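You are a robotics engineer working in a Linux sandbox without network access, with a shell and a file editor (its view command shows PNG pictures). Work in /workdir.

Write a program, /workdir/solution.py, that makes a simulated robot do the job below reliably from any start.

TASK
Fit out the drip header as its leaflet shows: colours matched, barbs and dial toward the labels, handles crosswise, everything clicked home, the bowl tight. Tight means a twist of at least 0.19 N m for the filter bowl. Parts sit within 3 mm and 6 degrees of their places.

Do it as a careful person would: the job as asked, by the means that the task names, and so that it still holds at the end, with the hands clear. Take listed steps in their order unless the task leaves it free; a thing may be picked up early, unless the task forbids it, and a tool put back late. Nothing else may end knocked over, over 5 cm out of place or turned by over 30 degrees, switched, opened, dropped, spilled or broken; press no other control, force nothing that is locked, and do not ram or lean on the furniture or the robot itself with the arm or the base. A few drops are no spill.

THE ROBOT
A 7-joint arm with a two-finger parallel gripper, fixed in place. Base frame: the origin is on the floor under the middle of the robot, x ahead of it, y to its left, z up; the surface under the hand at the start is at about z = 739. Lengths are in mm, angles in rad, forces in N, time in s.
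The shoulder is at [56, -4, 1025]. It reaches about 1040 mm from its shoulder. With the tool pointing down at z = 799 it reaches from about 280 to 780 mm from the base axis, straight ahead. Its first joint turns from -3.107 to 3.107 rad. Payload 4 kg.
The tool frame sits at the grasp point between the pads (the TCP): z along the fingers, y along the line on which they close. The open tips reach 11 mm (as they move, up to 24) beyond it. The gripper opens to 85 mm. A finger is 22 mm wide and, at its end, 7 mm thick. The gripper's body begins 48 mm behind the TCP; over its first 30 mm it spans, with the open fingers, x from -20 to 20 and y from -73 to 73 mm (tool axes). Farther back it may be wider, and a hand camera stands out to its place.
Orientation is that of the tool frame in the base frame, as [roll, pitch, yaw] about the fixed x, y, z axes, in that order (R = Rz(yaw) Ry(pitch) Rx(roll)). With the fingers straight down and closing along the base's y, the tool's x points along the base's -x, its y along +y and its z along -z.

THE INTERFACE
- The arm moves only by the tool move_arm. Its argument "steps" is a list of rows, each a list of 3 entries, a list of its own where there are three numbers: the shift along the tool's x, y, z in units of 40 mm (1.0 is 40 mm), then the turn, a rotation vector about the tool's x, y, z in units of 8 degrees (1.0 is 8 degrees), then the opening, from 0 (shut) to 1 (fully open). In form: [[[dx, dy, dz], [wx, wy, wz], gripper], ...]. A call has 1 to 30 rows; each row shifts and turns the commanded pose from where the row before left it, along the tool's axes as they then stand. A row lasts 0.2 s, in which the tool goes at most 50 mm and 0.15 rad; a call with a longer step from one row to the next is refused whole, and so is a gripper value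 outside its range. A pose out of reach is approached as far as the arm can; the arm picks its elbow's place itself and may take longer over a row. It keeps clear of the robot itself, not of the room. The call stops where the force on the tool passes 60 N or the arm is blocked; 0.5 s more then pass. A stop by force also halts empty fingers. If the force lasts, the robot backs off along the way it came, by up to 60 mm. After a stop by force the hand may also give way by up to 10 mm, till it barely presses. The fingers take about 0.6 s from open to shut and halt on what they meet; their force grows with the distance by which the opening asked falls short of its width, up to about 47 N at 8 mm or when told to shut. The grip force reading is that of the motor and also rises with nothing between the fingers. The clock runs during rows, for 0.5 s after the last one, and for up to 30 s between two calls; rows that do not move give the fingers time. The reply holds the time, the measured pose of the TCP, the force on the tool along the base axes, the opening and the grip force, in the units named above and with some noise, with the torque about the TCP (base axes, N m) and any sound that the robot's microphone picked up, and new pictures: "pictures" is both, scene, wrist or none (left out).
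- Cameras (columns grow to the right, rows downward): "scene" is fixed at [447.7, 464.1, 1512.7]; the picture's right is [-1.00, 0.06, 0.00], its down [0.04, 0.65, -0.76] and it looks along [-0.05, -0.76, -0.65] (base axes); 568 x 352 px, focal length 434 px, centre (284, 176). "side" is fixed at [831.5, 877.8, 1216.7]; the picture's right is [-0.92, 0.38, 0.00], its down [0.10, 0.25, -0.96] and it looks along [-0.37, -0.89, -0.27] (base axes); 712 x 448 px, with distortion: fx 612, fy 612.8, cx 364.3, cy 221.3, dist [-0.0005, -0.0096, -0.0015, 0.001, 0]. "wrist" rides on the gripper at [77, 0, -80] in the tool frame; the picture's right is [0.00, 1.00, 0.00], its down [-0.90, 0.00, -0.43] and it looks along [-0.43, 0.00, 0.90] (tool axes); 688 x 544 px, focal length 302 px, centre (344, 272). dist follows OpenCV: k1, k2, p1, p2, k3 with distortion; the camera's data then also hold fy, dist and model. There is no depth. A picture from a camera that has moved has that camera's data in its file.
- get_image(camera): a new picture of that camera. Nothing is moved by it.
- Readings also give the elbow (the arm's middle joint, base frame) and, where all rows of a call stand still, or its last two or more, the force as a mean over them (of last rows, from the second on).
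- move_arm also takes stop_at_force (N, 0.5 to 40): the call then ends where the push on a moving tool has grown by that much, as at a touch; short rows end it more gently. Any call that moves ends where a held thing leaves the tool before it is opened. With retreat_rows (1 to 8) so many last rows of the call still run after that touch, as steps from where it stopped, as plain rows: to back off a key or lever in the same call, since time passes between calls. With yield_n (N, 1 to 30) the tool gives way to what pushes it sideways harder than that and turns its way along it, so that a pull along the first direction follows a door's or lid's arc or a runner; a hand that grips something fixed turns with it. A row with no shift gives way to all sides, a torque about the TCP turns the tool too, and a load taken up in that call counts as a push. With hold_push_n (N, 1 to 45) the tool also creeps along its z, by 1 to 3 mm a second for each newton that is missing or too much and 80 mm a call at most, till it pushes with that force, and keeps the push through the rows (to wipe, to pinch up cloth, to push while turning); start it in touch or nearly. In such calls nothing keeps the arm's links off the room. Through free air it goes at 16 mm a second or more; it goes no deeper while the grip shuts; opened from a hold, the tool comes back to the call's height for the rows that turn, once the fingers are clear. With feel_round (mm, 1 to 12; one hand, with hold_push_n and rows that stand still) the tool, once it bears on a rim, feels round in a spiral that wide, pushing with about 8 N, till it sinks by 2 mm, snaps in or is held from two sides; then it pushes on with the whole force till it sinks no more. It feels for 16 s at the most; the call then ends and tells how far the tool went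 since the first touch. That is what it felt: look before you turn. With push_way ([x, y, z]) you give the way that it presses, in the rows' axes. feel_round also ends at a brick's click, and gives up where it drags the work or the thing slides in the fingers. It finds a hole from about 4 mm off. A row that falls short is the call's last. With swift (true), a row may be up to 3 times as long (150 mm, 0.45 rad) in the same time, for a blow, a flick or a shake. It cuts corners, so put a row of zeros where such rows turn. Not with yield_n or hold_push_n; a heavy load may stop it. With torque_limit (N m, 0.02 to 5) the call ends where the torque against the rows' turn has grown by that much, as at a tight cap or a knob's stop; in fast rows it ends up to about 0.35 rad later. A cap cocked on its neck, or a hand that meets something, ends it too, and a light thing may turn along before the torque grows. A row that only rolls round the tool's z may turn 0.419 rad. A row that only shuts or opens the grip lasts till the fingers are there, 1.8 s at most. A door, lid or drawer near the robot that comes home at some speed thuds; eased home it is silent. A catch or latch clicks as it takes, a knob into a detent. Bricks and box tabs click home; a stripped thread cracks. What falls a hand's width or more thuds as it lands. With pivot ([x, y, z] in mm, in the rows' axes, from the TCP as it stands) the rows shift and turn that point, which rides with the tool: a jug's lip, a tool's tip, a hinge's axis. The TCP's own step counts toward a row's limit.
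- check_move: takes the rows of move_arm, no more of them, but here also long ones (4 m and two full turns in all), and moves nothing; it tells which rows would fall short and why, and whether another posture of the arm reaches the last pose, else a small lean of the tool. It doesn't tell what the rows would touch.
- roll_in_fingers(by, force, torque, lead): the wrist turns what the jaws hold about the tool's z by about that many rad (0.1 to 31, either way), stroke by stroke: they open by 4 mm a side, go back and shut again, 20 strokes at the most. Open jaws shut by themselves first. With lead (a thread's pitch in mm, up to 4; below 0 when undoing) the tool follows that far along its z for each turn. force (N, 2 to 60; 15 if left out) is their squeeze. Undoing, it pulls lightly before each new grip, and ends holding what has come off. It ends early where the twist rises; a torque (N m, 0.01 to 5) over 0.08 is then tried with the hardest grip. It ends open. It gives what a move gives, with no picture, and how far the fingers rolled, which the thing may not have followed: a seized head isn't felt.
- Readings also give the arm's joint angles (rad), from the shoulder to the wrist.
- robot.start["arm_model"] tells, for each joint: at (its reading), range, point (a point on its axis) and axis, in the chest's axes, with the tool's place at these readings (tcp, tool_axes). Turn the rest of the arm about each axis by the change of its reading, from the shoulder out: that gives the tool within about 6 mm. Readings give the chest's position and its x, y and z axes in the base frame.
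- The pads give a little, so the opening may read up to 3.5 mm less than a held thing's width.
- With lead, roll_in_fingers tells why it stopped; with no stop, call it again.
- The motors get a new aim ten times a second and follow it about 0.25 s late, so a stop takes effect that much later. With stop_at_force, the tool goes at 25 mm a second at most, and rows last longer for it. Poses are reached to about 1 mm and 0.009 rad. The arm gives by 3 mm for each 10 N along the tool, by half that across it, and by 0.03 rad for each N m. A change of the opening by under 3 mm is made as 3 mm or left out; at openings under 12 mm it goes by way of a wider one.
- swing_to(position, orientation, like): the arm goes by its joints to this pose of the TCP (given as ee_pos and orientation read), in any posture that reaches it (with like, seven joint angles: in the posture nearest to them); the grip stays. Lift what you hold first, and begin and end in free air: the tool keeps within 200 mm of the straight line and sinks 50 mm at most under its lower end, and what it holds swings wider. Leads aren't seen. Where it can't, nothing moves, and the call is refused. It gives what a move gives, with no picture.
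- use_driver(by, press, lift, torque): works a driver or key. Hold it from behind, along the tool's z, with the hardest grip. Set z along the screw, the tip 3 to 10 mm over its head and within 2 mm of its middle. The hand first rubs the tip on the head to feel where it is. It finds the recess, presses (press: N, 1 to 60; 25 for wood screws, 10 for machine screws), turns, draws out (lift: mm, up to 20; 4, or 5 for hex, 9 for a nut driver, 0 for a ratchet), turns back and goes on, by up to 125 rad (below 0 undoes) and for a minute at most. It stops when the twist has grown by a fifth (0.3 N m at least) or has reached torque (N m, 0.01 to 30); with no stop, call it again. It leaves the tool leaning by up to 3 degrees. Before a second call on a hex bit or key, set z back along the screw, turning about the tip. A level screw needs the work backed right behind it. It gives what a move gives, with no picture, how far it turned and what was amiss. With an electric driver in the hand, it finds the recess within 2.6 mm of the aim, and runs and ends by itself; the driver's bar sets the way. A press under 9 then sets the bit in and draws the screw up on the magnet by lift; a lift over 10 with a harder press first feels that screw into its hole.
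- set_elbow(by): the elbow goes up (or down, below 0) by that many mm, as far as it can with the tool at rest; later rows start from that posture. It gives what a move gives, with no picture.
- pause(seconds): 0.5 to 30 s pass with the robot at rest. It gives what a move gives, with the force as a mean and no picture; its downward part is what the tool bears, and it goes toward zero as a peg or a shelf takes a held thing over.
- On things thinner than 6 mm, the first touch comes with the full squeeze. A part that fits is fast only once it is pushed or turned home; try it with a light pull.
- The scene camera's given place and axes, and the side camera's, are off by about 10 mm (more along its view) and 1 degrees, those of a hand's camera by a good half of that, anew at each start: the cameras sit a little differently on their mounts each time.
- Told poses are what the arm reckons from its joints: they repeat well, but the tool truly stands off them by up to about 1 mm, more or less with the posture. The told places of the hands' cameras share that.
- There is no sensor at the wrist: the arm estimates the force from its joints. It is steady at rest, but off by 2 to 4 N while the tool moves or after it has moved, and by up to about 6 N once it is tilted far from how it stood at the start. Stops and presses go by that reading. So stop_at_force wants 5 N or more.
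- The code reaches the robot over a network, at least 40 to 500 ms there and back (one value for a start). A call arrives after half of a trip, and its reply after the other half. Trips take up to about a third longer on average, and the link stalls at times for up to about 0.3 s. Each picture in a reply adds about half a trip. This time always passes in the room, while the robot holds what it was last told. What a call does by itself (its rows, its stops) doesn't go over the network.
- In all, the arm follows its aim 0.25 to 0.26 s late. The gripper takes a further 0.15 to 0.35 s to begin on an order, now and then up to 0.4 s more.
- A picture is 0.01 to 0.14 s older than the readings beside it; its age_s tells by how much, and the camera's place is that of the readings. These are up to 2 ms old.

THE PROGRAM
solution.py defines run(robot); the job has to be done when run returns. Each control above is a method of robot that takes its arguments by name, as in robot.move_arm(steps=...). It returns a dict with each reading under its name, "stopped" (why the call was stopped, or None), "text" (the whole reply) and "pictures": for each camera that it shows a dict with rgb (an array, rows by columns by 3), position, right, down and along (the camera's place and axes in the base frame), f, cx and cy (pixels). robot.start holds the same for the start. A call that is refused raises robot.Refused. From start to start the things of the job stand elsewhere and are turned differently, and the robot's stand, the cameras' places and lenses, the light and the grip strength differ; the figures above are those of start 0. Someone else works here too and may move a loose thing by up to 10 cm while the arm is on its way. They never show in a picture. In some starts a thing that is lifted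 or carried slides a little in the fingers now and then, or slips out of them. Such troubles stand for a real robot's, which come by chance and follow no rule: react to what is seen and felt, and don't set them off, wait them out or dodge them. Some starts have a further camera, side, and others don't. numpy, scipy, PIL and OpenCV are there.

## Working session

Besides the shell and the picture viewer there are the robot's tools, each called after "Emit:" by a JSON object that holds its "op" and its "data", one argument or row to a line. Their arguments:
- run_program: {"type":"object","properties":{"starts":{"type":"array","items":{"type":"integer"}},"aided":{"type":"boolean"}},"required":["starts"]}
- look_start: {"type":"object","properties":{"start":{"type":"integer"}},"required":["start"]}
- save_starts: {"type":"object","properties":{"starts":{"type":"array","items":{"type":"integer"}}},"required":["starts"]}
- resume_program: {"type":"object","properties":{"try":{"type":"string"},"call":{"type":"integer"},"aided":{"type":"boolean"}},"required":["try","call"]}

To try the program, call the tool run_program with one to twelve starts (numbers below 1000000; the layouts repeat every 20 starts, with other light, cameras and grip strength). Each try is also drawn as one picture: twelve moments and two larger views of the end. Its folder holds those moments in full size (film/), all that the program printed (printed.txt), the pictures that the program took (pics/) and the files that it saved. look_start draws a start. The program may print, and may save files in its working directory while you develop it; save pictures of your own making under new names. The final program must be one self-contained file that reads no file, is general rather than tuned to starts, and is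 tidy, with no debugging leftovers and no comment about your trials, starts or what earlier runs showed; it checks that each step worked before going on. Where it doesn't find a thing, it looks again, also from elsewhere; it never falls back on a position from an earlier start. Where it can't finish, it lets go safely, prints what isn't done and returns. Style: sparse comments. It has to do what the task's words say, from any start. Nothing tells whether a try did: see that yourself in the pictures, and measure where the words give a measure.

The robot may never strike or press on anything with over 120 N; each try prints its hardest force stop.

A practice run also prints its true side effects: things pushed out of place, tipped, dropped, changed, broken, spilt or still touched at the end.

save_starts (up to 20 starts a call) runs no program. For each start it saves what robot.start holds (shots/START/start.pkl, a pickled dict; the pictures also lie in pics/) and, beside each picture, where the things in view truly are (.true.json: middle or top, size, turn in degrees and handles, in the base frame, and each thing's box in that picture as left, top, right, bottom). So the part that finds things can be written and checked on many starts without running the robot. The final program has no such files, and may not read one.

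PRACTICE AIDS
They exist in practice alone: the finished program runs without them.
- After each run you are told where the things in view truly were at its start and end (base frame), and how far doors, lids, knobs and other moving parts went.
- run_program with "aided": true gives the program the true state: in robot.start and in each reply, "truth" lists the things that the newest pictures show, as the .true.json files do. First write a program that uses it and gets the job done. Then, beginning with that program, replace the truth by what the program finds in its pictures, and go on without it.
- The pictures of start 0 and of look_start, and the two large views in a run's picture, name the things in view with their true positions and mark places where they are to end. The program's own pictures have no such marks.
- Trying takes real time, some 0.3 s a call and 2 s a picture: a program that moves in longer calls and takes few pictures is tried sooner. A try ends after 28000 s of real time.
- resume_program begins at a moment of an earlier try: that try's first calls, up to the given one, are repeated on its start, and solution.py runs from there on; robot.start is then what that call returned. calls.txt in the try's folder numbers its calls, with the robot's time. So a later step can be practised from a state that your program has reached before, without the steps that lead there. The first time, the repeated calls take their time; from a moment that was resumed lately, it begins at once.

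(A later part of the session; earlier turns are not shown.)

```bash
cd /workdir && cat src/40_scene.py src/45_slide.py src/50_grasp.py src/55_pilot.py
```

```text
CROSS = cv2.getStructuringElement(cv2.MORPH_CROSS, (3, 3))
SHEET = box((-212, 212), (0, 2), (0, 302), 'grey').at(turn(-29 * DEG, EX))
LEAFLET = Solid(np.vstack([SHEET.corners, [(x, 200, 0) for x in (-212, 212)]]), 'print')


def find_leaflet(views, header):
    """The pose of the leaflet's lower edge, where the table's colour ends, or None."""
    xs, ys, cell = np.arange(-500, 800, 4.0), np.arange(100, 500, 4.0), 4.0
    ground = apply(header, np.stack(np.broadcast_arrays(xs, ys[:, None], 0.0), -1))
    paper, count = np.zeros(ground.shape[:2]), np.full(ground.shape[:2], 0.3)
    for view in views:
        pixels = view.project(ground)
        seen = view.inside(pixels) & ~view.read(view.hand | view.paint(placed(HEADER, header), 3), pixels)
        paper += seen * np.abs(np.log(view.read(view.image, pixels) + 0.02) @ [-1, 0, 1]).clip(0, 0.2)
        count += seen
    dx, dy = np.meshgrid(np.arange(-62, 63) * cell, np.arange(-36, 37) * cell)
    best = (0.03, None)
    for yaw in np.arange(-30, 31, 1.5) * DEG:
        along, back = np.abs(dx * np.cos(yaw) + dy * np.sin(yaw)), dy * np.cos(yaw) - dx * np.sin(yaw)
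        margin = (along < 212) & (back > 0) & (back < 16)
        around = (along < 236) & (np.abs(back) < 16) & ~margin
        score = cv2.filter2D(paper / count, -1, margin / margin.sum() - around / around.sum(), borderType=cv2.BORDER_REPLICATE)
        row, column = np.unravel_index(score.argmax(), score.shape)
        if score.max() > best[0]:
            best = (score.max(), header @ pose(rot(yaw * EZ), (xs[column], ys[row], 0)))
    if best[1] is None:
        return None
    sights = [(view, view.fingers) for view in views]
    return refine(sights, [SHEET], best[1], spread(15, 15, 0.5, 0.01, 0.01, 0.03), (14, 8, 4))[0]


def best_of(options):
    return max(options, key=lambda option: option[0], default=(0.0, None))


class Window:
    """A small, evenly scaled part of a view, for holding stencils of a thing against it."""

    def __init__(self, view, thing, centre, reach, known, T=None):
        cell = max(1.2, thing.radius / 28)
        self.view, self.thing, self.size = view, thing, 2 * int(reach / cell) + 1
        self.scale = max((centre - view.origin) @ view.camera[:3, 2], 60) / view.f / cell
        self.corner = view.project(centre) - self.size // 2 / self.scale
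        in_front = known if T is None else [s for s in known if s.may_hide(apply(T, thing.corners), view.origin)]
        self.open = ~self.paint(in_front) & (self.cut(~view.hand) > 0.5)
        self.evidence = {}  # 1 where a colour shows and nothing known accounts for it, -1 where it is plainly missing
        self.shows = np.zeros(self.open.shape, np.float32)
        for colour in {solid.colour for solid in thing.body}:
            same, kin = (self.paint([s for s in known if s.colour in group]) for group in ((colour, 'print'), KIN[colour]))
            shows, missing = self.cut(view.mask(colour) & ~view.hand) * ~same, self.cut(~view.mask(colour, loose=True))
            self.evidence[colour] = shows * (~kin | self.open) - missing * self.open
            self.shows = np.maximum(self.shows, shows * ~kin)

    def cut(self, image):
        warp = np.column_stack([np.eye(2), -self.corner]) * self.scale
        return cv2.warpAffine(image.view(np.uint8) * np.uint8(255), warp, (self.size, self.size)) / np.float32(255)

    def paint(self, solids):
        canvas = np.zeros((self.size, self.size), np.uint8)
        for solid in solids:
            fill(canvas, (self.view.cast(solid) - self.corner) * self.scale, 1)
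        return cv2.dilate(canvas, np.ones((3, 3))) > 0

    def stencils(self, T):
        """For each of the thing's colours, the weight of every cell; and of those round its outline."""
        canvas, colours = np.zeros((self.size, self.size), np.uint8), list(self.evidence)
        eye = apply(inv(T), self.view.origin)
        for solid in sorted(self.thing.body, key=lambda solid: -np.linalg.norm(solid.middle - eye)):
            cells = (self.view.project(apply(T, solid.corners)) - self.corner) * self.scale
            fill(canvas, cells, 1 + colours.index(solid.colour))
        areas = {colour: cv2.erode((canvas == k + 1).astype(np.float32), CROSS) for k, colour in enumerate(colours)}
        total = sum(area.sum() ** 0.5 for area in areas.values()) + 1
        inner = {colour: area / (area.sum() ** 0.5 * total + 1) for colour, area in areas.items()}
        ring = (cv2.dilate(canvas, np.ones((7, 7))) > 0) & (cv2.dilate(canvas, np.ones((3, 3))) == 0)
        return inner, (ring / (ring.sum() + 1) * 1.5).astype(np.float32)

    def score(self, T):
        """How well the thing at this pose fills its stencil, at most 1, and the share of it that is in sight."""
        inner, ring = self.stencils(T)
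        total, judged, seen = (sum((weights * image(self.evidence[colour])).sum() for colour, weights in inner.items())
                               for image in (np.positive, np.abs, lambda evidence: self.open | (evidence > 0)))
        spill = (ring * self.shows).sum()
        return total / (0.9 * judged + 0.1 * seen + 1e-6) - spill / (seen + 0.05), seen

    def slide(self, T):
        """The best score as the thing slides over its support from this pose, and the pose that gives it."""
        inner, ring = self.stencils(T)
        x, y, w, h = cv2.boundingRect((ring > 0).astype(np.uint8))
        if not w:
            return -1.0, T

        def match(image, weights):
            return cv2.matchTemplate(image, weights[y:y + h, x:x + w], cv2.TM_CCORR)

        scores = sum(match(self.evidence[colour], weights) for colour, weights in inner.items())
        _, best, _, place = cv2.minMaxLoc(scores - match(self.shows, ring))
        middle = apply(T, self.thing.middle)
        pixel = self.view.project(middle) + (np.array(place) - [x, y]) / self.scale
        return best, shifted(T, self.view.on_level(pixel, middle[2]) - middle)

    def best_yaws(self, rest, spot):
        """The best (score, pose) in one rest, and for a round thing that lies, the best the other way round."""
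        def at(yaw):
            return *self.slide(self.thing.resting(rest, yaw, spot)), yaw

        options = [at(yaw) for yaw in self.thing.yaws(rest)]
        best = best_of(options)
        for option in [best] + ([at(best[2] + np.pi)] if rest[0] % 180 and not self.thing.turns else []):
            for step in (5 * DEG, 2 * DEG) if len(options) > 1 and option[0] > -0.1 else ():
                option = best_of([option, at(option[2] - step), at(option[2] + step)])
            yield option[:2]


class Scene:
    """What is known of the things on the table."""
    ORDER = (LongRack, ShortRack, Pack, Tap, Bowl, Gauge, Spine, Handle, Cartridge)

    def __init__(self, header, colours):
        self.header, self.parts, self.white = header, job_parts(colours), None
        self.racks = [LongRack('wood'), ShortRack('wood')]
        self.things = sorted(self.racks + self.parts, key=lambda thing: self.ORDER.index(type(thing)))
        self.fixed = placed(HEADER, header)
        self.labels = [box((x - a, x + a), (y - b, y + b), (BOARD_TOP, BOARD_TOP + 0.1), colour).at(header)
                       for (x, y, a, b), colour in zip(LABELS, [*colours, 'white'])]
        self.leaflet = box((-200, 560), (140, 500), (0, 275), 'print').at(header)
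        self.bounds = [box((800, 900), (-900, 600), (-100, 900), 'print').at(header),
                       box((-900, 900), (520, 600), (-100, 900), 'print').at(header)]

    def solids(self, *without):
        return self.fixed + [self.leaflet] + [s for thing in self.things if thing not in without for s in thing.solids]

    def near(self, spot, reach, *without):
        """The loose parts within reach of a spot."""
        return [part for part in self.parts if part.pose is not None and part not in without
                and not self.in_seat(part, part.pose) and np.linalg.norm(part.last - spot) < reach]

    def seat(self, part):
        """The pose that a part is to end in; a handle is turned as its tap is."""
        T = self.header @ pose(t=(part.x, 0, part.seat))
        taps = [tap for tap in self.parts if isinstance(tap, Tap) and tap.x == part.x and tap.fitted]
        return frame(EZ, taps[0].pose[:3, 1], T[:3, 3]) if isinstance(part, Handle) and taps else T

    def in_seat(self, part, T):
        off = T[:3, 3] - apply(self.header, (part.x, 0, part.seat))
        return T[2, 2] > 0.98 and np.hypot(*off[:2]) < 6 and -10 < off[2] < part.rim - part.seat + 2

    def true_to_seat(self, part):
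        """Whether the part is in its seat and turned as it should be."""
        twist = heading(part.pose[:3, 0]) - heading(self.seat(part)[:3, 0])
        return self.in_seat(part, part.pose) and (not part.turns or abs(wrap(twist, 2 * np.pi / part.turns)) < 4 * DEG)

    def lift(self, part, goal):
        """How far over this goal a part is brought in."""
        return max(part.over - part.seat + 25, 50) if self.in_seat(part, goal) else 50

    def on_table(self, spots, margin=0):
        flat = apply(inv(self.header), spots)[..., :2]
        return ((flat > np.array([-490, -325]) + margin) & (flat < np.array([785, 480]) - margin)).all(-1)

    def support(self, spot):
        """The spot on the board, rack or table under this one."""
        for solid in [self.fixed[0]] + [solid for rack in self.racks for solid in rack.solids]:
            if solid.distance(np.array([*spot[:2], TABLE + 8])) < -3:
                return np.array([*spot[:2], solid.corners[:, 2].max()])
        return np.array([*spot[:2], TABLE])

    def sights(self, thing, T, views):
        """The nearest views that have this pose in them, each with all else that it shows."""
        middle, others = apply(T, thing.middle), self.solids(thing) + self.labels
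        near = sorted((view for view in views if view.inside(view.project(middle), 8)
                       and not view.read(view.hand, view.project(middle))),
                      key=lambda view: np.linalg.norm(middle - view.origin))
        return [(view, others + view.fingers) for view in near[:4]]

    @staticmethod
    def judge(thing, T, sights):
        """How well the views bear out this pose, up to 1, and how many whole views of it they amount to."""
        middle, scores, shares, weights = apply(T, thing.middle), [], [], []
        for view, others in sights:
            region, seen = Window(view, thing, middle, 1.4 * thing.radius + 8, others, T).score(T)
            ray = view.origin - middle
            edges = agreement(view, placed(thing.body, T), others)[0]
            scores.append(0.6 * region + 0.4 * edges + 0.1 * right_way_round(view, thing, T, others))
            shares.append(seen)
            weights.append(max(ray[2], 20) / np.linalg.norm(ray) ** 3)
        weights = np.array(shares) * weights / max(weights, default=1)
        return weights @ scores / (weights.sum() + 0.05), sum(shares)

    def patches(self, thing, view):
        """Patches of the thing's colour that nothing known accounts for: (pixels, their spots just over the table)."""
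        known = [s for s in self.solids(thing) + self.labels if alike(s.colour, thing.colour) or s.colour == 'print']
        fresh = view.mask(thing.colour) & ~view.hand & ~view.paint(known, 2)
        for pixels in view.blobs(cv2.morphologyEx(fresh.astype(np.uint8), cv2.MORPH_OPEN, np.ones((3, 3))), 20):
            flat = view.on_level(pixels, TABLE + 15)
            pixel = np.linalg.norm(flat.mean(0) - view.origin) / view.f
            if self.on_table(flat.mean(0)) and pixel < 2.2 and len(pixels) * pixel ** 2 > 0.4 * thing.least * thing.radius ** 1.8:
                yield pixels, flat

    def guesses(self, thing, view):
        """Rough poses of the thing in a view, with their scores."""
        known = self.solids(thing) + self.labels
        for pixels, flat in self.patches(thing, view):
            centre = flat.mean(0)
            extent = min(np.linalg.norm(flat - centre, axis=1).max(), 70)
            window = Window(view, thing, centre, 1.3 * thing.radius + 0.7 * extent + 12, known)
            for rest in thing.rests:
                height = apply(thing.resting(rest, 0, TABLE * EZ), thing.middle)[2]
                yield from window.best_yaws(rest, self.support(view.on_level(pixels.mean(0), height)))

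    def polish(self, thing, T, views, slack=4.0):
        """The best (score, pose) of the thing near this pose."""
        sights, upright = self.sights(thing, T, views), abs(T[2, 2]) > 0.999
        if isinstance(thing, Part) and self.in_seat(thing, T):
            doubt = spread(0.8, 0.8, 3, 0.004, 0.004, 0.12)
        else:
            doubt = spread(slack, slack, 0.2, 0.003, 0.003, 0.15) if upright else spread(slack, slack, slack / 3, *[slack / 30] * 3)
        T = refine(sights, thing.body, T, doubt)[0]
        score, seen = self.judge(thing, T, sights)
        return score if seen > 0.25 else 0.0, T

    def search(self, thing, views, known=()):
        """The best (score, pose) of a thing in these views; poses known before have a slight lead."""
        rack = self.racks[1].pose
        if isinstance(thing, Spine) and rack is not None:
            in_rack = best_of(self.polish(thing, pose(t=apply(rack, (x, 0, 6))), views, 0.7) for x in (-40, 40))
            if in_rack[0] > thing.least:
                return in_rack
        guesses = sorted((guess for view in views for guess in self.guesses(thing, view)), key=lambda guess: -guess[0])
        tried = list(known)
        for score, T in guesses:
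            if score > max(0.1, guesses[0][0] - 0.35) and len(tried) < 8 and all(thing.apart(T, other) > 6 for other in tried):
                tried.append(T)
        found = [self.polish(thing, T, views) for T in tried]
        return best_of((score + 0.04 * (k < len(known)), T) for k, (score, T) in enumerate(found))

    def review(self, part, view):
        """Finds a part and its neighbours anew in a near view."""
        for other in self.near(part.last, 100, part):
            score, T = self.polish(other, other.pose, [view], 2.0)
            other.put(T if score > other.least + 0.1 else other.pose)
        seated = self.in_seat(part, part.pose)
        score, T = self.measure(part, [view]) if seated else self.search(part, [view], [part.pose])
        part.put(T if score > part.least - 0.1 else None)

    def measure(self, part, views):
        """The best (score, pose) of a part in its seat, down which it may not have gone all the way."""
        found = [self.polish(part, shifted(part.pose, up * EZ), views) for up in (0, 6, -6)]
        return best_of((score + 0.04 * (k == 0), T) for k, (score, T) in enumerate(found))

    def update(self, view, *without):
        """Follows loose things near the camera that have been moved, and takes up those that were lost."""
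        for thing in self.things:
            if thing in without or (thing.pose is not None and thing not in self.near(view.origin, 380)):
                continue
            score, seen = (0, 1) if thing.pose is None else self.judge(thing, thing.pose, self.sights(thing, thing.pose, [view]))
            if score > thing.least - 0.25 or seen < 0.6:
                continue
            better, T = self.search(thing, [view])
            if better > thing.least + 0.1 and (thing.pose is None or np.linalg.norm(apply(T, thing.middle) - thing.last) < 160):
                thing.put(T)
            elif score < -0.1:
                thing.put(None)


def edge_field(view):
    """For each pixel the direction of its edge, as a complex number of twice its angle that is near 1 on a clear edge."""
    logs = np.log(cv2.GaussianBlur(view.raw.astype(np.float32), (0, 0), 1.0) + 12)
    slopes = (cv2.Sobel(logs, cv2.CV_32F, 1, 0) + 1j * cv2.Sobel(logs, cv2.CV_32F, 0, 1)) / 8
    field = np.mean(slopes ** 2, -1)
    power = np.abs(field)
    return field / (np.maximum(power, cv2.dilate(power, np.ones((5, 5)))) + 0.012 ** 2)


class Imprint:
    """The edges that a part shows in the shut fingers, by which to tell later how it has slid."""

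    def __init__(self, view, part, hold, width):
        self.hold, self.pads = hold, (fingertip(width) - 8) * EZ
        solids, field = placed(part.body, view.tool @ hold), edge_field(view)
        pixels = np.argwhere(view.paint(solids, 2) & ~view.hand & (np.abs(field) > 0.55))[:, ::-1]
        pixels = pixels[::len(pixels) // 300 + 1]
        ends = view.origin + np.column_stack([(pixels - view.centre) / view.f, np.ones(len(pixels))]) @ view.camera[:3, :3].T
        depths = np.min([Solid(s.corners, s.colour, s.planes - [0, 0, 0, 1.2]).crossing(view.origin, ends) for s in solids], 0)
        hit = np.isfinite(depths)
        self.points = apply(inv(view.tool), view.origin + (ends - view.origin)[hit] * (depths[hit, None] + 1.5))
        self.edges = view.read(field, pixels[hit])

    def slide(self, aside, along, pivot):
        return pose(t=self.pads + [aside, 0, along]) @ turn(pivot, EY) @ pose(t=-self.pads)

    def scores(self, view, field, asides, alongs, pivots):
        shifts = np.array([(x, 0, z) for x in asides for z in alongs], np.float32)
        rows = []
        for pivot in pivots:
            pixels = view.project(apply(self.slide(0, 0, pivot), self.points) + shifts[:, None], view.eye).astype(np.float32)
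            found = cv2.remap(np.dstack([field.real, field.imag]), pixels, None, cv2.INTER_LINEAR)
            rows.append((found[..., 0] @ self.edges.real + found[..., 1] @ self.edges.imag) / np.sum(np.abs(self.edges) ** 2))
        return np.reshape(rows, (len(pivots), len(asides), len(alongs))).transpose(1, 2, 0)


# The tool's pose in the part's frame, the width between the pads, and how far it is from being a firm hold.
Grasp = collections.namedtuple('Grasp', 'tool width cost')
PLAYS = (18, 12, 8)


def backed(T, by):
    return T @ pose(t=(0, 0, -by))


def holds_on(line, closing, way_in, middle):
    """The grasps on a grip line from one direction."""
    points, R, tip = np.linspace(line.start, line.end, 65), frame(way_in, closing)[:3, :3], fingertip(line.width)
    length = np.linalg.norm(points[-1] - points[0])
    slant = abs((points[-1] - points[0]) @ way_in) / length
    anchors = points[np.linspace(0, 64, min(int(length / 4) + 1, 11) if slant > 0.3 else 3).astype(int)]
    depths = np.array((0,) if slant > 0.99 else (-2, 2, 6, 11))
    spots = (anchors[:, None] - way_in * (tip - depths)[:, None]).reshape(-1, 3)
    local = (points - spots[:, None]) @ R
    touch = (np.abs(local[..., 0]) < 11.2) & (local[..., 2] < tip + 0.1) & (local[..., 2] > tip - 37)
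    count = np.maximum(touch.sum(1), 1)
    aside, lever = (local[..., 0] * touch).sum(1) / count, np.linalg.norm(touch @ points / count[:, None] - middle, axis=1)
    contact = count * length / 65
    costs = line.cost + 12 / contact + (aside / 8) ** 2 + (lever / 60) ** 2
    return [Grasp(pose(R, spots[k]), line.width, costs[k]) for k in np.flatnonzero(contact > 7)]


def grasps(part):
    """The ways to take hold of a part as it lies."""
    up, found = part.pose[2, :3], []
    upright = abs(up[2]) > 0.95
    for line in part.grips:
        ways = line.ways or ([level(k * np.pi / 12) for k in range(12)] if upright else [unit(np.cross(EZ, up))])
        for closing in [sign * way for way in ways for sign in (-1, 1) if abs(way @ up) < 0.45]:
            for lean in np.arange(-180, 180, 15 if upright else 7.5) * DEG:
                way_in = np.cross(closing, EZ) * np.sin(lean) - EZ * np.cos(lean)
                if way_in @ up < -0.4:
                    found += holds_on(line, closing, way_in, part.middle)
    return found


def lowest(poses, balls):
    return (poses[..., 2, :3] @ balls[:, :3].T + poses[..., 2, 3:] - balls[:, 3]).min(-1)


def over_table(poses, width):
    return np.minimum(lowest(poses, hand_balls(width)), lowest(poses, hand_balls(width + 12))) - TABLE


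def hand_room(T, width, solids, least=1.0):
    """The cost of the hand's nearness to things as it shuts or opens here, and the opening that suits."""
    best = (np.inf, None)
    shut = min(clearance(T, hand_balls(width), solids, 10), 3 * over_table(T, width))
    for play in PLAYS if shut > least else ():
        balls = hand_balls(width + play)
        room = min(shut, clearance(T, balls, solids, 10), clearance(backed(T, 15), balls, solids, 10))
        if room > least:
            best = min(best, (4 / room - 0.4 + 4 / play - 0.2, min(width + play, 85)), key=lambda option: option[0])
        if room >= shut:
            break
    return best


def slips_on(grasp, part):
    """Whether the open fingers get to this grasp without touching the part."""
    return all(clearance(backed(grasp.tool, by), hand_balls(grasp.width + play), part.body, 3) > least
               for by, play, least in ((0, 8, 2), (0, 0, -0.7), (12, 8, 2), (25, 8, 2)))


class Pilot:
    """Takes the hand from place to place past what the scene holds, and takes its pictures."""

    def __init__(self, robot):
        self.robot, self.arm = robot, Arm(robot)
        self.model = self.arm.model
        self.column = rod(60, TABLE - 50, self.model.shoulder[2] + 60, 'print', 12).at(pose(t=self.model.shoulder * [1, 1, 0]))
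        self.eye, self.scene, self.watching = MOUNT, None, False
        self.held, self.hold = None, None  # the part in the fingers, and its pose in the tool's frame

    def picture(self, *without):
        """A new view, from which the scene takes what has changed; these things are left to the caller."""
        if self.held:
            self.held.put(self.arm.tool @ self.hold)
        view = View(self.robot.get_image(camera='wrist')['pictures']['wrist'], self.arm.gap, self.eye, self.scene)
        if self.watching:
            self.scene.update(view, self.held, *without)
        return view

    def obstacles(self, *without):
        return [self.column] + (self.scene.solids(*without) + self.scene.bounds if self.scene else [])

    def load(self):
        """Balls round the hand and what it holds."""
        balls = hand_balls(round(self.arm.gap))
        if self.held:
            balls = np.vstack([balls, np.column_stack([apply(self.hold, self.held.balls[:, :3]), self.held.balls[:, 3]])])
        return balls

    def legs(self, a, b):
        """Postures from one to another, close enough for the robot to swing straight from each to the next."""
        path = np.array([self.model.forward(q)[:3, 3] for q in np.linspace(a, b, 7)])
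        stray = np.linalg.norm(path - np.linspace(path[0], path[-1], 7), axis=1).max()
        if stray < 150 and path[:, 2].min() > path[[0, -1], 2].min() - 35:
            return [b]
        return self.legs(a, (a + b) / 2) + self.legs((a + b) / 2, b)

    def route(self, joints):
        """How far to rise first, and the postures to swing through to end over this one, clear of everything."""
        balls, solids, goal = self.load(), self.obstacles(self.held), self.model.forward(joints)

        def clear(q):
            T = self.model.forward(q)
            return (apply(T, balls[:, :3])[:, 2] - balls[:, 3]).min() > TABLE + 55 and clearance(T, balls, solids) > room

        def passable(a, b):
            key, count = (room, *a, *b), int(np.abs((b - a) * [9, 9, 8, 7, 4, 5, 2]).sum() * 3) + 3
            if key not in tried:
                tried[key] = all(clear(a + (b - a) * (k * 0.618 % 1)) for k in range(1, count))
            return tried[key]

        detours, tried = [(0, [])], {}
        for tuck, swerve in itertools.product((0.3, 0.55, 0.8), (0, 0.35, -0.35, 0.7, -0.7)):
            via = (self.arm.joints + joints) / 2 + [swerve, -tuck, 0, 0.3 * tuck, 0, 0.7 * tuck, 0]
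            detours.append((500 * (tuck + abs(swerve)), [via.clip(*(self.model.range + [0.1, -0.1]).T)]))
        for room in (14, 4):
            starts, ends = ({lift: q for lift in (0, 30, 60, 100, 150, 210, 290)
                             if (q := self.model.track(low, shifted(T, lift * EZ))) is not None and clear(q)}
                            for low, T in ((self.arm.joints, self.arm.tool), (joints, goal)))
            for up, down, (_, via) in sorted(itertools.product(starts, ends, detours), key=lambda way: way[0] + way[1] + way[2][0]):
                way = [starts[up], *via, ends[down]]
                if all(map(clear, via)) and all(passable(a, b) for a, b in zip(way, way[1:])):
                    return up, [q for a, b in zip(way, way[1:]) for q in self.legs(a, b)]
        raise Trouble('there is no free way there')

    def glide(self, joints):
        """Goes to a posture by the joints: in rows where they end in that posture, else with swings."""
        start = q = self.arm.joints
        path = np.array([self.model.forward(q)[:3, 3] for q in np.linspace(start, joints, 7)])
        change = np.abs(joints - start)
        count = int(max(np.linalg.norm(np.diff(path, axis=0), axis=1).max() / 6, np.linalg.norm(change) / 0.13)) + 1
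        poses = [self.model.forward(q) for q in np.linspace(start, joints, count + 1)[1:]]
        if all((q := self.model.track(q, T)) is not None for T in poses) and np.abs(q - joints).max() < 0.2:
            return self.arm.follow(poses)
        try:
            return self.arm.swing(joints)
        except Trouble:
            if change.max() < 0.5:
                raise
            return self.glide((start + joints) / 2) and self.glide(joints)

    def travel(self, joints):
        goal, (up, way) = self.model.forward(joints), self.route(joints)
        if not ((not up or self.arm.rise(up, 35)) and all(self.glide(q) for q in way)
                and (np.linalg.norm(goal[:3, 3] - self.arm.tool[:3, 3]) < 5 or self.arm.line(goal, 30))):
            raise Trouble(f'the arm stopped on its way: {self.arm.stopped}')

    def go_look(self, spot, target, roll=None):
        """Aims the camera at the target from as near this spot as is easy, with the last joint near the roll if given."""
        inward = unit((self.model.shoulder + 520 * unit((spot - self.model.shoulder) * [1, 1, 0]) - spot) * [1, 1, 0])
        poses, costs = [], []
        for pull, lift, yaw in itertools.product(range(0, 320, 40), (0, 60, 140), np.arange(12) * np.pi / 6):
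            origin = spot + pull * inward + lift * EZ
            poses.append(frame(target - origin, level(yaw), origin) @ turn(-13 * DEG, EX) @ inv(self.eye))
            costs.append(pull / 60 + lift / 50)
        q, strain = self.model.postures(np.array(poses))
        cost = strain + np.array(costs)[:, None] + 0.15 * np.abs(q - self.arm.joints).max(-1)
        if roll is not None:
            cost += (q[..., 6] - roll) ** 2
        solids, balls = self.obstacles(self.held), self.load()
        for k in np.argsort(cost.min(1))[:np.isfinite(cost.min(1)).sum()]:
            joints = self.model.track(q[k, cost[k].argmin()], poses[k])
            if joints is not None and clearance(poses[k], balls, solids) > 20:
                return self.travel(joints)
        raise Trouble('there is no place to look from')

    def look(self, spot, target, roll=None):
        self.go_look(spot, target, roll)
        return self.picture()
```

```bash
cd /workdir && cat src/60_survey.py src/65_plan.py src/70_job.py
```

```text
CLOSE_LOOKS = [((40, -90, 260), (120, -30, 15), 1.4), ((160, -140, 260), (160, -40, 15), 0.0),
               ((290, -90, 260), (210, -30, 15), -1.4)]
WIDE_LOOKS = [(530, -160), (530, 150), (170, 130), (-190, 150), (-190, -160), (170, -190)]


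def first_sight(pilot):
    """A rough pose of the header and its labels' colours, from the start's pictures or else by looking round."""
    pictures = pilot.robot.start['pictures']
    for name in sorted(pictures, key=lambda name: name != 'wrist'):
        if spotted := spot_header(View(pictures[name], pilot.arm.gap, MOUNT)):
            return spotted
    foot = pilot.model.shoulder * [1, 1, 0]
    for far, bearing in itertools.product((500, 620), (0, 0.45, -0.45, 0.9)):
        view = pilot.look(foot + 400 * level(bearing) + (TABLE + 420) * EZ, foot + far * level(bearing) + TABLE * EZ, 0.0)
        if spotted := spot_header(view):
            return spotted
    raise Trouble('the header is not to be seen')


def wide_looks(pilot, lean=(0, 0, 0)):
    header = pilot.scene.header
    return [pilot.look(apply(header, np.add((x, y, 390), lean)), apply(header, (x, y, 0)), 0.0) for x, y in WIDE_LOOKS]


def survey(pilot):
    """Finds the header, the camera's true place, the leaflet and the things on the table."""
    header, colours = first_sight(pilot)
    pilot.scene, views = Scene(header, colours), []
    for attempt in range(3):
        lean = np.array([20, -30, 25]) * attempt
        views += [pilot.look(apply(header, spot + lean), apply(header, target), roll) for spot, target, roll in CLOSE_LOOKS]
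        views += wide_looks(pilot, lean)
        fitted = calibrate(views, colours)
        if fitted and fitted[2] > 0.65:
            break
    else:
        raise Trouble('the camera could not be lined up with the header')
    header, pilot.eye, _ = fitted
    pilot.scene = scene = Scene(header, colours)
    scene.white = np.median([view.white for view in views], 0)
    for view in views:
        view.set_eye(pilot.eye)
        view.balance(scene)
    if (leaflet := find_leaflet(views, header)) is not None:
        scene.leaflet = LEAFLET.at(leaflet)
    for thing in scene.things:
        score, T = scene.search(thing, views)
        thing.put(T if score > thing.least else None)
    pilot.watching = True


HOVER = 75.0
Place = collections.namedtuple('Place', 'cost goal opening')
# A final plan ends in the part's seat; the others only bring it into a better position.
Plan = collections.namedtuple('Plan', 'cost part grasp place final')


def tilt_of(poses):
    return np.arccos(np.clip(-poses[..., 2, 2], -1, 1))


def ways_out(T, lift):
    """A pose of the tool, the one straight above it, and the one behind it."""
    return T, pose(t=lift * EZ) @ T, backed(T, HOVER)


def strain_at(model, poses, lift):
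    return np.max([model.postures(T)[1] for T in ways_out(poses, lift)], 0).min(1)


def glancing(picks):
    """The cost of the camera's looking flatly at what the fingers reach for."""
    return 4 * (1 + picks[..., 2, :3] @ unit(HOVER * EZ - MOUNT[:3, 3])) ** 2


class Goals:
    """Poses of one tilt for a part, each with a cost; the hand should lean less than the slant there."""

    def __init__(self, pilot, part, options, slant=60 * DEG, final=False):
        self.pilot, self.part, self.slant, self.final = pilot, part, slant, final
        self.poses, self.costs = np.array([T for T, _ in options]), np.array([cost for _, cost in options])
        self.solids, self.rooms = pilot.obstacles(part), {}
        self.lift = pilot.scene.lift(part, self.poses[0])

    def lean_cost(self, grasp):
        T = self.poses[0] @ grasp.tool
        fits = tilt_of(T) < self.slant + 30 * DEG and over_table(T, grasp.width) > 1.2
        return (tilt_of(T) / self.slant) ** 2 if fits else np.inf

    def open_to(self, T, width, lift):
        """Whether the arm can get to this pose and away from it."""
        ways = ways_out(T, lift)
        return (all(clearance(way, hand_balls(width + 12), self.solids) > 6 for way in ways[1:])
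                and self.pilot.model.easiest(*ways) is not None)

    def place(self, grasp, budget=np.inf):
        """The cheapest place within the budget that this grasp can put the part in, or None."""
        tools, best = self.poses @ grasp.tool, None
        costs = self.lean_cost(grasp) + self.costs + strain_at(self.pilot.model, tools, self.lift)
        for k in np.argsort(costs)[:24]:
            if costs[k] + 0.1 >= budget:
                break
            key = (grasp.width, *tools[k, :3, :3].round(2).flat, *tools[k, :3, 3].round())
            tight, opening = self.rooms[key] = self.rooms.get(key) or hand_room(tools[k], grasp.width, self.solids)
            if costs[k] + tight < budget and self.open_to(tools[k], grasp.width, self.lift):
                budget = costs[k] + tight
                best = Place(budget, self.poses[k], opening)
        return best

    def plan(self, budget=30.0):
        """The cheapest plan within the budget that takes the part from where it is to one of the goals, or None."""
        part, model, best = self.part, self.pilot.model, None
        options = [(grasp, lean) for grasp in grasps(part) if (lean := self.lean_cost(grasp)) + grasp.cost < budget]
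        if not options:
            return None
        picks = part.pose @ np.array([grasp.tool for grasp, _ in options])
        costs = [grasp.cost for grasp, _ in options] + 0.5 * (tilt_of(picks) / (50 * DEG)) ** 4 + glancing(picks)
        costs += strain_at(model, picks, HOVER)
        bounds = costs + [lean for _, lean in options] + self.costs.min()
        for k in np.argsort(bounds):
            grasp = options[k][0]
            if bounds[k] + 0.15 >= budget or len(self.rooms) > 2500:
                break
            tight = hand_room(picks[k], grasp.width, self.solids)[0]
            if bounds[k] + tight + 0.15 < budget and slips_on(grasp, part):
                place = self.place(grasp, budget - costs[k] - tight)
                if place and self.open_to(picks[k], grasp.width, HOVER):
                    budget = costs[k] + tight + place.cost
                    best = Plan(budget, part, grasp, place, self.final)
        return best


def free_spots(pilot, part, near):
    """A few spots on the table with room round them and in easy reach, with their costs."""
    scene = pilot.scene
    spots = apply(scene.header, [(x, y, 0) for x in range(-440, 760, 30) for y in range(-270, 420, 30)])
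    spots = spots[scene.on_table(spots, 70)]
    low, high = (np.min([solid.distance(spots + height * EZ) for solid in pilot.obstacles(part)], 0) for height in (10, 190))
    costs = (np.linalg.norm(spots - near, axis=1) + np.linalg.norm(spots - scene.seat(part)[:3, 3], axis=1)) / 500
    costs += np.maximum(75 - low, 0) / 20 + np.maximum(130 - high, 0) / 30 + np.where(low > part.radius + 8, 0, 100)
    costs += strain_at(pilot.model, np.array([frame(-EZ, np.cross(EZ, spot), spot + 40 * EZ) for spot in spots]), HOVER)
    chosen = []
    for k in np.argsort(costs):
        if all(np.linalg.norm(spots[k] - spot) > 80 for spot, _ in chosen):
            chosen.append((spots[k], costs[k] - costs.min()))
        if len(chosen) == 5:
            break
    return chosen


def table_goals(pilot, part, T, spots):
    """Goals on the table in which the part is tilted as at this pose; one that lies should be easy to stand up."""
    options = [(part.on_spot(turn(k * np.pi / 6) @ T, spot), cost) for spot, cost in spots for k in range(12)]
    if abs(T[2, 2]) < 0.7:
        solids, balls = pilot.obstacles(part), hand_balls(60)
        picks = np.array([frame(-P[:3, 2] - EZ, np.cross(EZ, P[:3, 2]), apply(P, part.middle)) for P, _ in options])
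        later = strain_at(pilot.model, picks, HOVER) + [4 / max(clearance(pick, balls, solids), 0.4) for pick in picks]
        options = [(P, cost + min(extra, 10)) for (P, cost), extra in zip(options, later)]
    return Goals(pilot, part, options)


def plan_for(pilot, part):
    """The best next move for a part: into its seat, upright, or to where there is more room."""
    seat, spots = pilot.scene.seat(part), free_spots(pilot, part, part.last)
    count, up = part.turns or 24, part.pose[2, 2]
    ways = [(0.0, Goals(pilot, part, [(seat @ turn(2 * np.pi * k / count), 0) for k in range(count)], part.slant, True))]
    if up < 0.95 and part.stands:
        ways.append((2.5, table_goals(pilot, part, np.eye(4), spots)))
    elif up < 0.95:
        ways.append((2.5, Goals(pilot, part, [(seat @ turn(k * np.pi / 12), abs(k) / 30) for k in range(-12, 12)], 32 * DEG)))
    for T in [part.pose] if up > -0.1 else [part.resting(rest, 0, EZ) for rest in part.rests if 0 < rest[0] < 95]:
        ways.append(((3.0 if up > 0.95 else 6.0) + 8 * min(part.moves, 3), table_goals(pilot, part, T, spots)))
    best, budget = None, 45.0
    for extra, goals in ways:
        if extra < budget and (plan := goals.plan(budget - extra)):
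            best, budget = plan._replace(cost=plan.cost + extra), plan.cost + extra
    return best


def plan_room_for(pilot, part, budget):
    """A move of a loose neighbour after which the part has a plan within the budget, or None."""
    for other in sorted(pilot.scene.near(part.last, 130, part), key=lambda other: np.linalg.norm(other.last - part.last)):
        with other.taken_away():
            freed = plan_for(pilot, part)
        if freed and freed.cost < budget:
            spots = free_spots(pilot, other, other.last)
            spots = [(spot, cost) for spot, cost in spots if np.linalg.norm(spot - part.last) > 130] or spots
            if plan := table_goals(pilot, other, other.pose, spots).plan():
                return plan
    return None


class Hand:
    """Picks parts up, carries them and puts them in place, watching and feeling each step."""

    def __init__(self, pilot):
        self.pilot, self.arm, self.model, self.scene = pilot, pilot.arm, pilot.model, pilot.scene
        self.grasp = self.gripped = self.reference = None

    def go_near(self, T, lift, end):
        """Travels to a pose near T, in a posture from which T and the ways out of it can be reached."""
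        joints = self.model.easiest(*ways_out(T, lift))
        if joints is None or (joints := self.model.track(joints, end)) is None:
            raise Trouble('it is out of reach')
        self.pilot.travel(joints)

    def move(self, T, stride=25.0, **options):
        if not self.arm.line(T, stride, **options):
            raise Trouble(f'the arm stopped: {self.arm.stopped}')

    def follow(self, part, T, view, afresh):
        """Finds the part in a near view; the tool pose T as it has moved with the part, or None if that is far."""
        before = part.pose
        if afresh:
            self.scene.review(part, view)
        elif (found := self.scene.polish(part, before, [view], 1.0))[0] > part.least - 0.25:
            part.put(found[1])
        else:
            raise Trouble(f'the {part} is not between the fingers')
        if part.pose is None or part.apart(before, part.pose) > 12:
            return None
        twist = rotvec(part.pose[:3, :3] @ before[:3, :3].T)
        if np.linalg.norm(twist) > 0.25:
            return None
        return pose(t=apply(part.pose, part.middle)) @ turn(twist[2]) @ pose(t=-apply(before, part.middle)) @ T

    def pick(self, part, grasp):
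        """Lifts the part; False if it does not lie as was thought."""
        T = part.pose @ grasp.tool
        self.arm.opening = (hand_room(T, grasp.width, self.pilot.obstacles(part))[1] or 85) / 85
        self.go_near(T, HOVER, backed(T, HOVER))
        if (T := self.follow(part, T, self.pilot.picture(part), True)) is None:
            return False
        T = shifted(T, max(1.2 - over_table(T, grasp.width), 0) * EZ)
        opening = hand_room(T, grasp.width, self.pilot.obstacles(part), 0.3)[1]
        if opening is None:
            return False
        self.arm.opening = opening / 85
        self.move(backed(T, 40))
        self.move(T, 6, stop_at_force=10)
        self.arm.settle(T)
        if (T := self.follow(part, T, self.pilot.picture(part), False)) is None:
            raise Trouble(f'the {part} has moved')
        self.arm.settle(shifted(T, (self.arm.tool[2, 3] - T[2, 3]) * EZ), 1.0)
        self.arm.set_gap(0)
        if not -5 < self.arm.gap - grasp.width < 2.5:
            self.arm.set_gap(opening)
            raise Trouble(f'the fingers missed the {part}')
        self.grasp, self.gripped = grasp, inv(self.arm.tool) @ part.pose
        self.gripped[1, 3] -= apply(self.gripped, part.middle)[1]
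        self.pilot.held, self.pilot.hold = part, self.gripped
        self.reference = self.seen_hold(self.pilot.picture(), self.gripped)
        self.move(shifted(self.arm.tool, 20 * EZ), 8)
        self.move(shifted(self.arm.tool, (HOVER - 20) * EZ))
        return True

    def holding(self):
        return self.pilot.held is not None and self.arm.gap > self.grasp.width - 7

    def seen_hold(self, view, guess):
        """How well a view shows the held part, and the pose in the tool's frame that it shows it at."""
        part, R, T = self.pilot.held, view.tool[:3, :3], view.tool @ guess
        down = R @ (R[2] * [1, 0, 1])
        doubt = block_diag(R @ spread(1.5, 0.3, 1.5) @ R.T + 9 * np.outer(down, down),
                           R @ spread(0.01, 0.06, 0.01) @ R.T + 0.03 ** 2 * np.outer(T[:3, 2], T[:3, 2]))
        sights = [(view, self.scene.solids(part) + self.scene.labels + view.fingers)]
        T = refine(sights, part.body, T, doubt, (9, 6, 4, 3))[0]
        return self.scene.judge(part, T, sights)[0], inv(view.tool) @ T

    def check_hold(self):
        """Notes how the part has slid in the fingers since they shut."""
        if not self.holding():
            raise Trouble('the part has slipped out')
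        view, (was, reference) = self.pilot.picture(), self.reference
        score, seen = self.seen_hold(view, self.gripped)
        if score < was - 0.15:
            down, pads = view.tool[2, :3] * [-1, 0, -1], pose(t=(0, 0, fingertip(self.grasp.width) - 8))
            for drop, pivot in itertools.product((0, 6, 12), (0, -0.2, 0.2, -0.4, 0.4)):
                other = self.seen_hold(view, pose(t=drop * down) @ pads @ turn(pivot, EY) @ inv(pads) @ self.gripped)
                score, seen = other if other[0] > score + 0.05 else (score, seen)
        slid = self.pilot.held.apart(seen, reference) > 1.5 and score > was - 0.3
        self.pilot.hold = seen @ inv(reference) @ self.gripped if slid else self.gripped

    def carry(self, goal):
        """Brings the held part over its goal."""
        part = self.pilot.held
        T, lift = goal @ inv(self.pilot.hold), self.scene.lift(part, goal)
        self.go_near(T, lift, shifted(T, lift * EZ))
        self.check_hold()
        T = goal @ inv(self.pilot.hold)
        if clearance(T, hand_balls(self.grasp.width), self.pilot.obstacles(part)) < -2 or over_table(T, self.grasp.width) < -3:
            raise Trouble(f'the {part} has slid too far in the fingers')
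        self.move(shifted(T, lift * EZ))

    def foot(self):
        return (self.arm.tool @ self.pilot.hold)[2, 3] - TABLE

    def lower(self, goal, slow_from, force):
        """Takes the held part down to just under this pose, till it bears on something."""
        T = goal @ inv(self.pilot.hold)
        start = self.arm.tool[2, 3] - T[2, 3]
        heights = [*np.arange(start, slow_from, -5.0)[1:], *np.arange(min(start, slow_from), -4, -2.0)]
        self.arm.follow([shifted(T, height * EZ) for height in heights], stop_at_force=force)
        if not self.holding():
            raise Trouble('the part has slipped out')

    def push(self, force, rows=6, **options):
        self.arm.rest(rows, hold_push_n=force, push_way=(-self.arm.tool[2, :3]).tolist(), **options)

    def set_down(self, goal):
        self.move(shifted(goal, 25 * EZ) @ inv(self.pilot.hold))
        for force in (7, 12):
            self.lower(goal, 8, force)
            if self.foot() < goal[2, 3] - TABLE + 3:
                break

    def enter(self, goal):
        """Sets the held part into its seat, feeling for the hole where it meets the rim."""
        part = self.pilot.held
        for width in (3, 6):
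            above = shifted(goal, (part.over - part.seat + 10) * EZ) @ inv(self.pilot.hold)
            self.move(above)
            self.arm.settle(above)
            self.lower(goal, part.rim - part.seat + 4, part.drag + 8)
            if self.is_in():
                return
            self.push(part.drag + part.feel, 2, feel_round=width)
            if self.is_in():
                return
            self.move(shifted(self.arm.tool, (part.over + 15 - self.foot()) * EZ), 10)
            self.check_hold()
        raise Trouble(f'the {part} does not go in')

    def is_in(self):
        part = self.pilot.held
        if not self.holding():
            raise Trouble('the part has slipped out')
        if not isinstance(part, Bowl) or self.foot() > part.rim + 4:
            return self.foot() < part.rim - 5
        start = self.arm.tool
        self.arm.line(shifted(start, 9 * EZ), 1.5, stop_at_force=9)
        caught = self.arm.tool[2, 3] < start[2, 3] + 4
        self.arm.line(shifted(start, 0.5 * EZ), 2, stop_at_force=12)
        return caught

    def push_home(self, part, forces):
        for force in forces:
            if part.clicks and self.arm.clicked:
                break
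            for _ in range(4):
                before = self.arm.tool[2, 3]
                self.push(force)
                if before - self.arm.tool[2, 3] < 3.5 or self.arm.clicked:
                    break

    def let_go(self, T, opening):
        """Opens the fingers on a part that then rests at this pose."""
        self.arm.set_gap(opening)
        self.pilot.held.put(T)
        self.pilot.held = None

    def back_off(self):
        self.move(backed(self.arm.tool, 25), 8)
        self.move(backed(self.arm.tool, HOVER - 25))

    def reach_down(self, part, height, gap):
        """Goes over a seated part; returns the tool pose with the fingertips at this height on its axis."""
        tip, solids = apply(part.pose, (0, 0, height)), self.pilot.obstacles(part)
        for lean in np.arange(0, 36, 3) * DEG:
            way_in = unit((tip - self.model.shoulder) * [1, 1, 0]) * np.sin(lean) - EZ * np.cos(lean)
            tools = np.array([backed(frame(way_in, level(k * np.pi / 6), tip), fingertip(gap)) for k in range(12)])
            costs = strain_at(self.model, tools, 45) + [hand_room(T, gap, solids)[0] for T in tools]
            if costs.min() < 3:
                self.arm.opening = gap / 85
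                self.go_near(tools[costs.argmin()], 45, backed(tools[costs.argmin()], 45))
                return tools[costs.argmin()]
        raise Trouble(f'the top of the {part} is out of reach')

    def press(self, part):
        """Presses a seated part down with the fingertips; returns how high its foot then stands."""
        T = self.reach_down(part, part.height, part.press_gap)
        self.arm.set_gap(part.press_gap)
        self.move(shifted(T, 16 * EZ))
        self.arm.settle(shifted(T, 16 * EZ))
        self.arm.line(shifted(T, -8 * EZ), 2, stop_at_force=7)
        self.push_home(part, (30, 45) if part.clicks or part.drag else (15,))
        self.push(6, 3)
        foot = apply(self.arm.tool, (0, 0, fingertip(part.press_gap) - 1.3))[2] - part.height - TABLE
        self.move(shifted(self.arm.tool, 50 * EZ))
        return foot

    def screw(self, bowl):
        """Turns the bowl down its thread; True once it is tight."""
        T = self.reach_down(bowl, bowl.height - 30, 72)
        self.move(T, 6, stop_at_force=10)
        self.arm.settle(T)
        tight = False
        for _ in range(4):
            self.arm.call('roll_in_fingers', by=25.0, force=30, torque=TIGHT, lead=3)
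            if tight := 'twist' in (self.arm.stopped or ''):
                break
        self.arm.set_gap(76)
        self.back_off()
        return tight


TIGHT = 0.45
TRIES = 14


class Job:
    """Works through the leaflet's steps."""

    def __init__(self, pilot):
        self.pilot, self.arm, self.scene, self.hand = pilot, pilot.arm, pilot.scene, Hand(pilot)

    def find(self, part):
        """Looks for a part whose place is not known: where it was last, then all over the table."""
        header, looks = self.scene.header, []
        if part.last is not None:
            looks += [(part.last * [1, 1, 0] + (TABLE + 330) * EZ, part.last * [1, 1, 0] + TABLE * EZ, roll) for roll in (0.0, 1.6)]
        for lean, roll in (((0, 0, 0), 0.0), ((60, 70, -60), 1.2), ((-60, -50, -60), -1.2)):
            wide = [(apply(header, np.add((x, y, 390), lean)), apply(header, (x, y, 0)), roll) for x, y in WIDE_LOOKS]
            looks += sorted(wide, key=lambda look: np.linalg.norm(look[1] - self.arm.tool[:3, 3]))
        for look in looks:
            if part.pose is None:
                with contextlib.suppress(Trouble):
                    self.pilot.look(*look)
        if part.pose is None:
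            raise Trouble(f'the {part} is nowhere to be seen')

    def inspect(self, part, views, home):
        """Measures where a part that was put into its seat has come to stand."""
        score, T = self.scene.measure(part, views)
        for roll in (1.2, -1.2):
            if score < part.least - 0.1:
                top = apply(part.pose, (0, 0, part.height))
                self.pilot.go_look(top + self.scene.header[:3, :3] @ (50 * roll, -110, 130), top, roll)
                score, T = self.scene.measure(part, [self.pilot.picture(part)])
        if score < part.least - 0.1:
            part.put(None)
            raise Trouble(f'the {part} is not in its seat')
        part.put(T)
        part.home = home
        part.fitted = home and self.scene.true_to_seat(part) and T[2, 3] - TABLE < part.seat + 3.5

    def finish(self, part):
        """Drives home a part that stands in its seat."""
        self.arm.clicked = False
        if isinstance(part, Bowl):
            tight = self.hand.screw(part)
            self.inspect(part, [self.pilot.picture(part)], tight)
            part.fitted = tight and part.pose[2, 3] - TABLE < part.seat + 4
        else:
            foot = self.hand.press(part)
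            down = foot < part.seat + (0.5 if part.clicks else 2)
            self.inspect(part, [self.pilot.picture(part)], self.arm.clicked or down or part.home)
            part.fitted = part.home and self.scene.true_to_seat(part) and foot < part.seat + 2.5

    def advance(self, part):
        """Makes one move toward fitting a part."""
        self.find(part)
        if self.scene.true_to_seat(part):
            return self.finish(part)
        plan = plan_for(self.pilot, part)
        if not plan or plan.cost > 14:
            plan = plan_room_for(self.pilot, part, plan.cost - 5 if plan else 25) or plan
        if not plan:
            part.put(None)
            raise Trouble(f'there is no way to take hold of the {part}')
        part, goal, hand = plan.part, plan.place.goal, self.hand
        if not hand.pick(part, plan.grasp):
            return None
        hand.carry(goal)
        if not self.scene.in_seat(part, goal):
            hand.set_down(goal)
            hand.let_go(goal, plan.place.opening)
            part.moves += 1
            return hand.back_off()
        self.arm.clicked = False
        hand.enter(goal)
        if plan.final:
            hand.push_home(part, part.pushes)
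        home = self.arm.clicked if part.clicks else abs(hand.foot() - part.seat) < 2.5
        hand.let_go(pose(goal[:3, :3], (self.arm.tool @ self.pilot.hold)[:3, 3]), plan.place.opening)
        views = [self.pilot.picture(part)]
        hand.back_off()
        return self.inspect(part, views + [self.pilot.picture(part)], home)

    def recover(self):
        """Frees the hand after a step has failed; what it still holds goes down on the table."""
        pilot, arm, part = self.pilot, self.arm, self.pilot.held
        if part and self.hand.holding():
            with contextlib.suppress(Trouble):
                return self.put_aside(part)
        if part:
            if self.hand.holding():
                arm.line(shifted(arm.tool, (TABLE - lowest(arm.tool, pilot.load())) * EZ), 4, stop_at_force=7)
            self.hand.let_go(arm.tool @ pilot.hold, self.hand.grasp.width + 12)
            part.put(None)
            part.moves = 0
            arm.call('pause', seconds=2)
        if lowest(arm.tool, pilot.load()) < TABLE + 55 or clearance(arm.tool, pilot.load(), self.scene.solids()) < 20:
            arm.line(backed(arm.tool, 50), 10, stop_at_force=25)
        return None

    def put_aside(self, part):
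        hand = self.hand
        if hand.foot() < part.over + 15:
            hand.move(shifted(self.arm.tool, (part.over + 15 - hand.foot()) * EZ), 10)
        hand.check_hold()
        grasp, spots = hand.grasp._replace(tool=inv(self.pilot.hold)), free_spots(self.pilot, part, self.arm.tool[:3, 3])
        for rest in part.rests:
            if place := table_goals(self.pilot, part, part.resting(rest, 0, EZ), spots).place(grasp):
                hand.carry(place.goal)
                hand.set_down(place.goal)
                hand.let_go(place.goal, place.opening)
                part.moves = 0
                return hand.back_off()
        raise Trouble(f'there is no place for the {part}')

    def fit(self, parts):
        """Fits the parts of one step, in any order; one that gives trouble waits for the others."""
        waiting, tries = list(parts), collections.Counter()
        while waiting:
            part = waiting[0]
            tries[part] += 1
            try:
                self.advance(part)
            except Trouble as trouble:
                print(f'{part}: {trouble}')
                self.recover()
                waiting = waiting[1:] + [part]
            waiting = [part for part in waiting if not part.fitted and tries[part] < TRIES]
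        return all(part.fitted for part in parts)

    def do(self):
        for thing in self.scene.things:
            with contextlib.suppress(Trouble):
                self.find(thing)
        for _, parts in itertools.groupby(self.scene.parts, type):
            if not self.fit(list(parts)):
                break


def run(robot):
    pilot = Pilot(robot)
    try:
        survey(pilot)
        Job(pilot).do()
    except Trouble as trouble:
        print(trouble)
    with contextlib.suppress(Trouble):
        pilot.arm.set_gap(85 if pilot.held else pilot.arm.gap)
        pilot.arm.rise(60)
    undone = [str(part) for part in pilot.scene.parts if not part.fitted] if pilot.scene else ['any part']
    print('Not fitted: ' + ', '.join(undone) if undone else 'The drip header is fitted out.')
```

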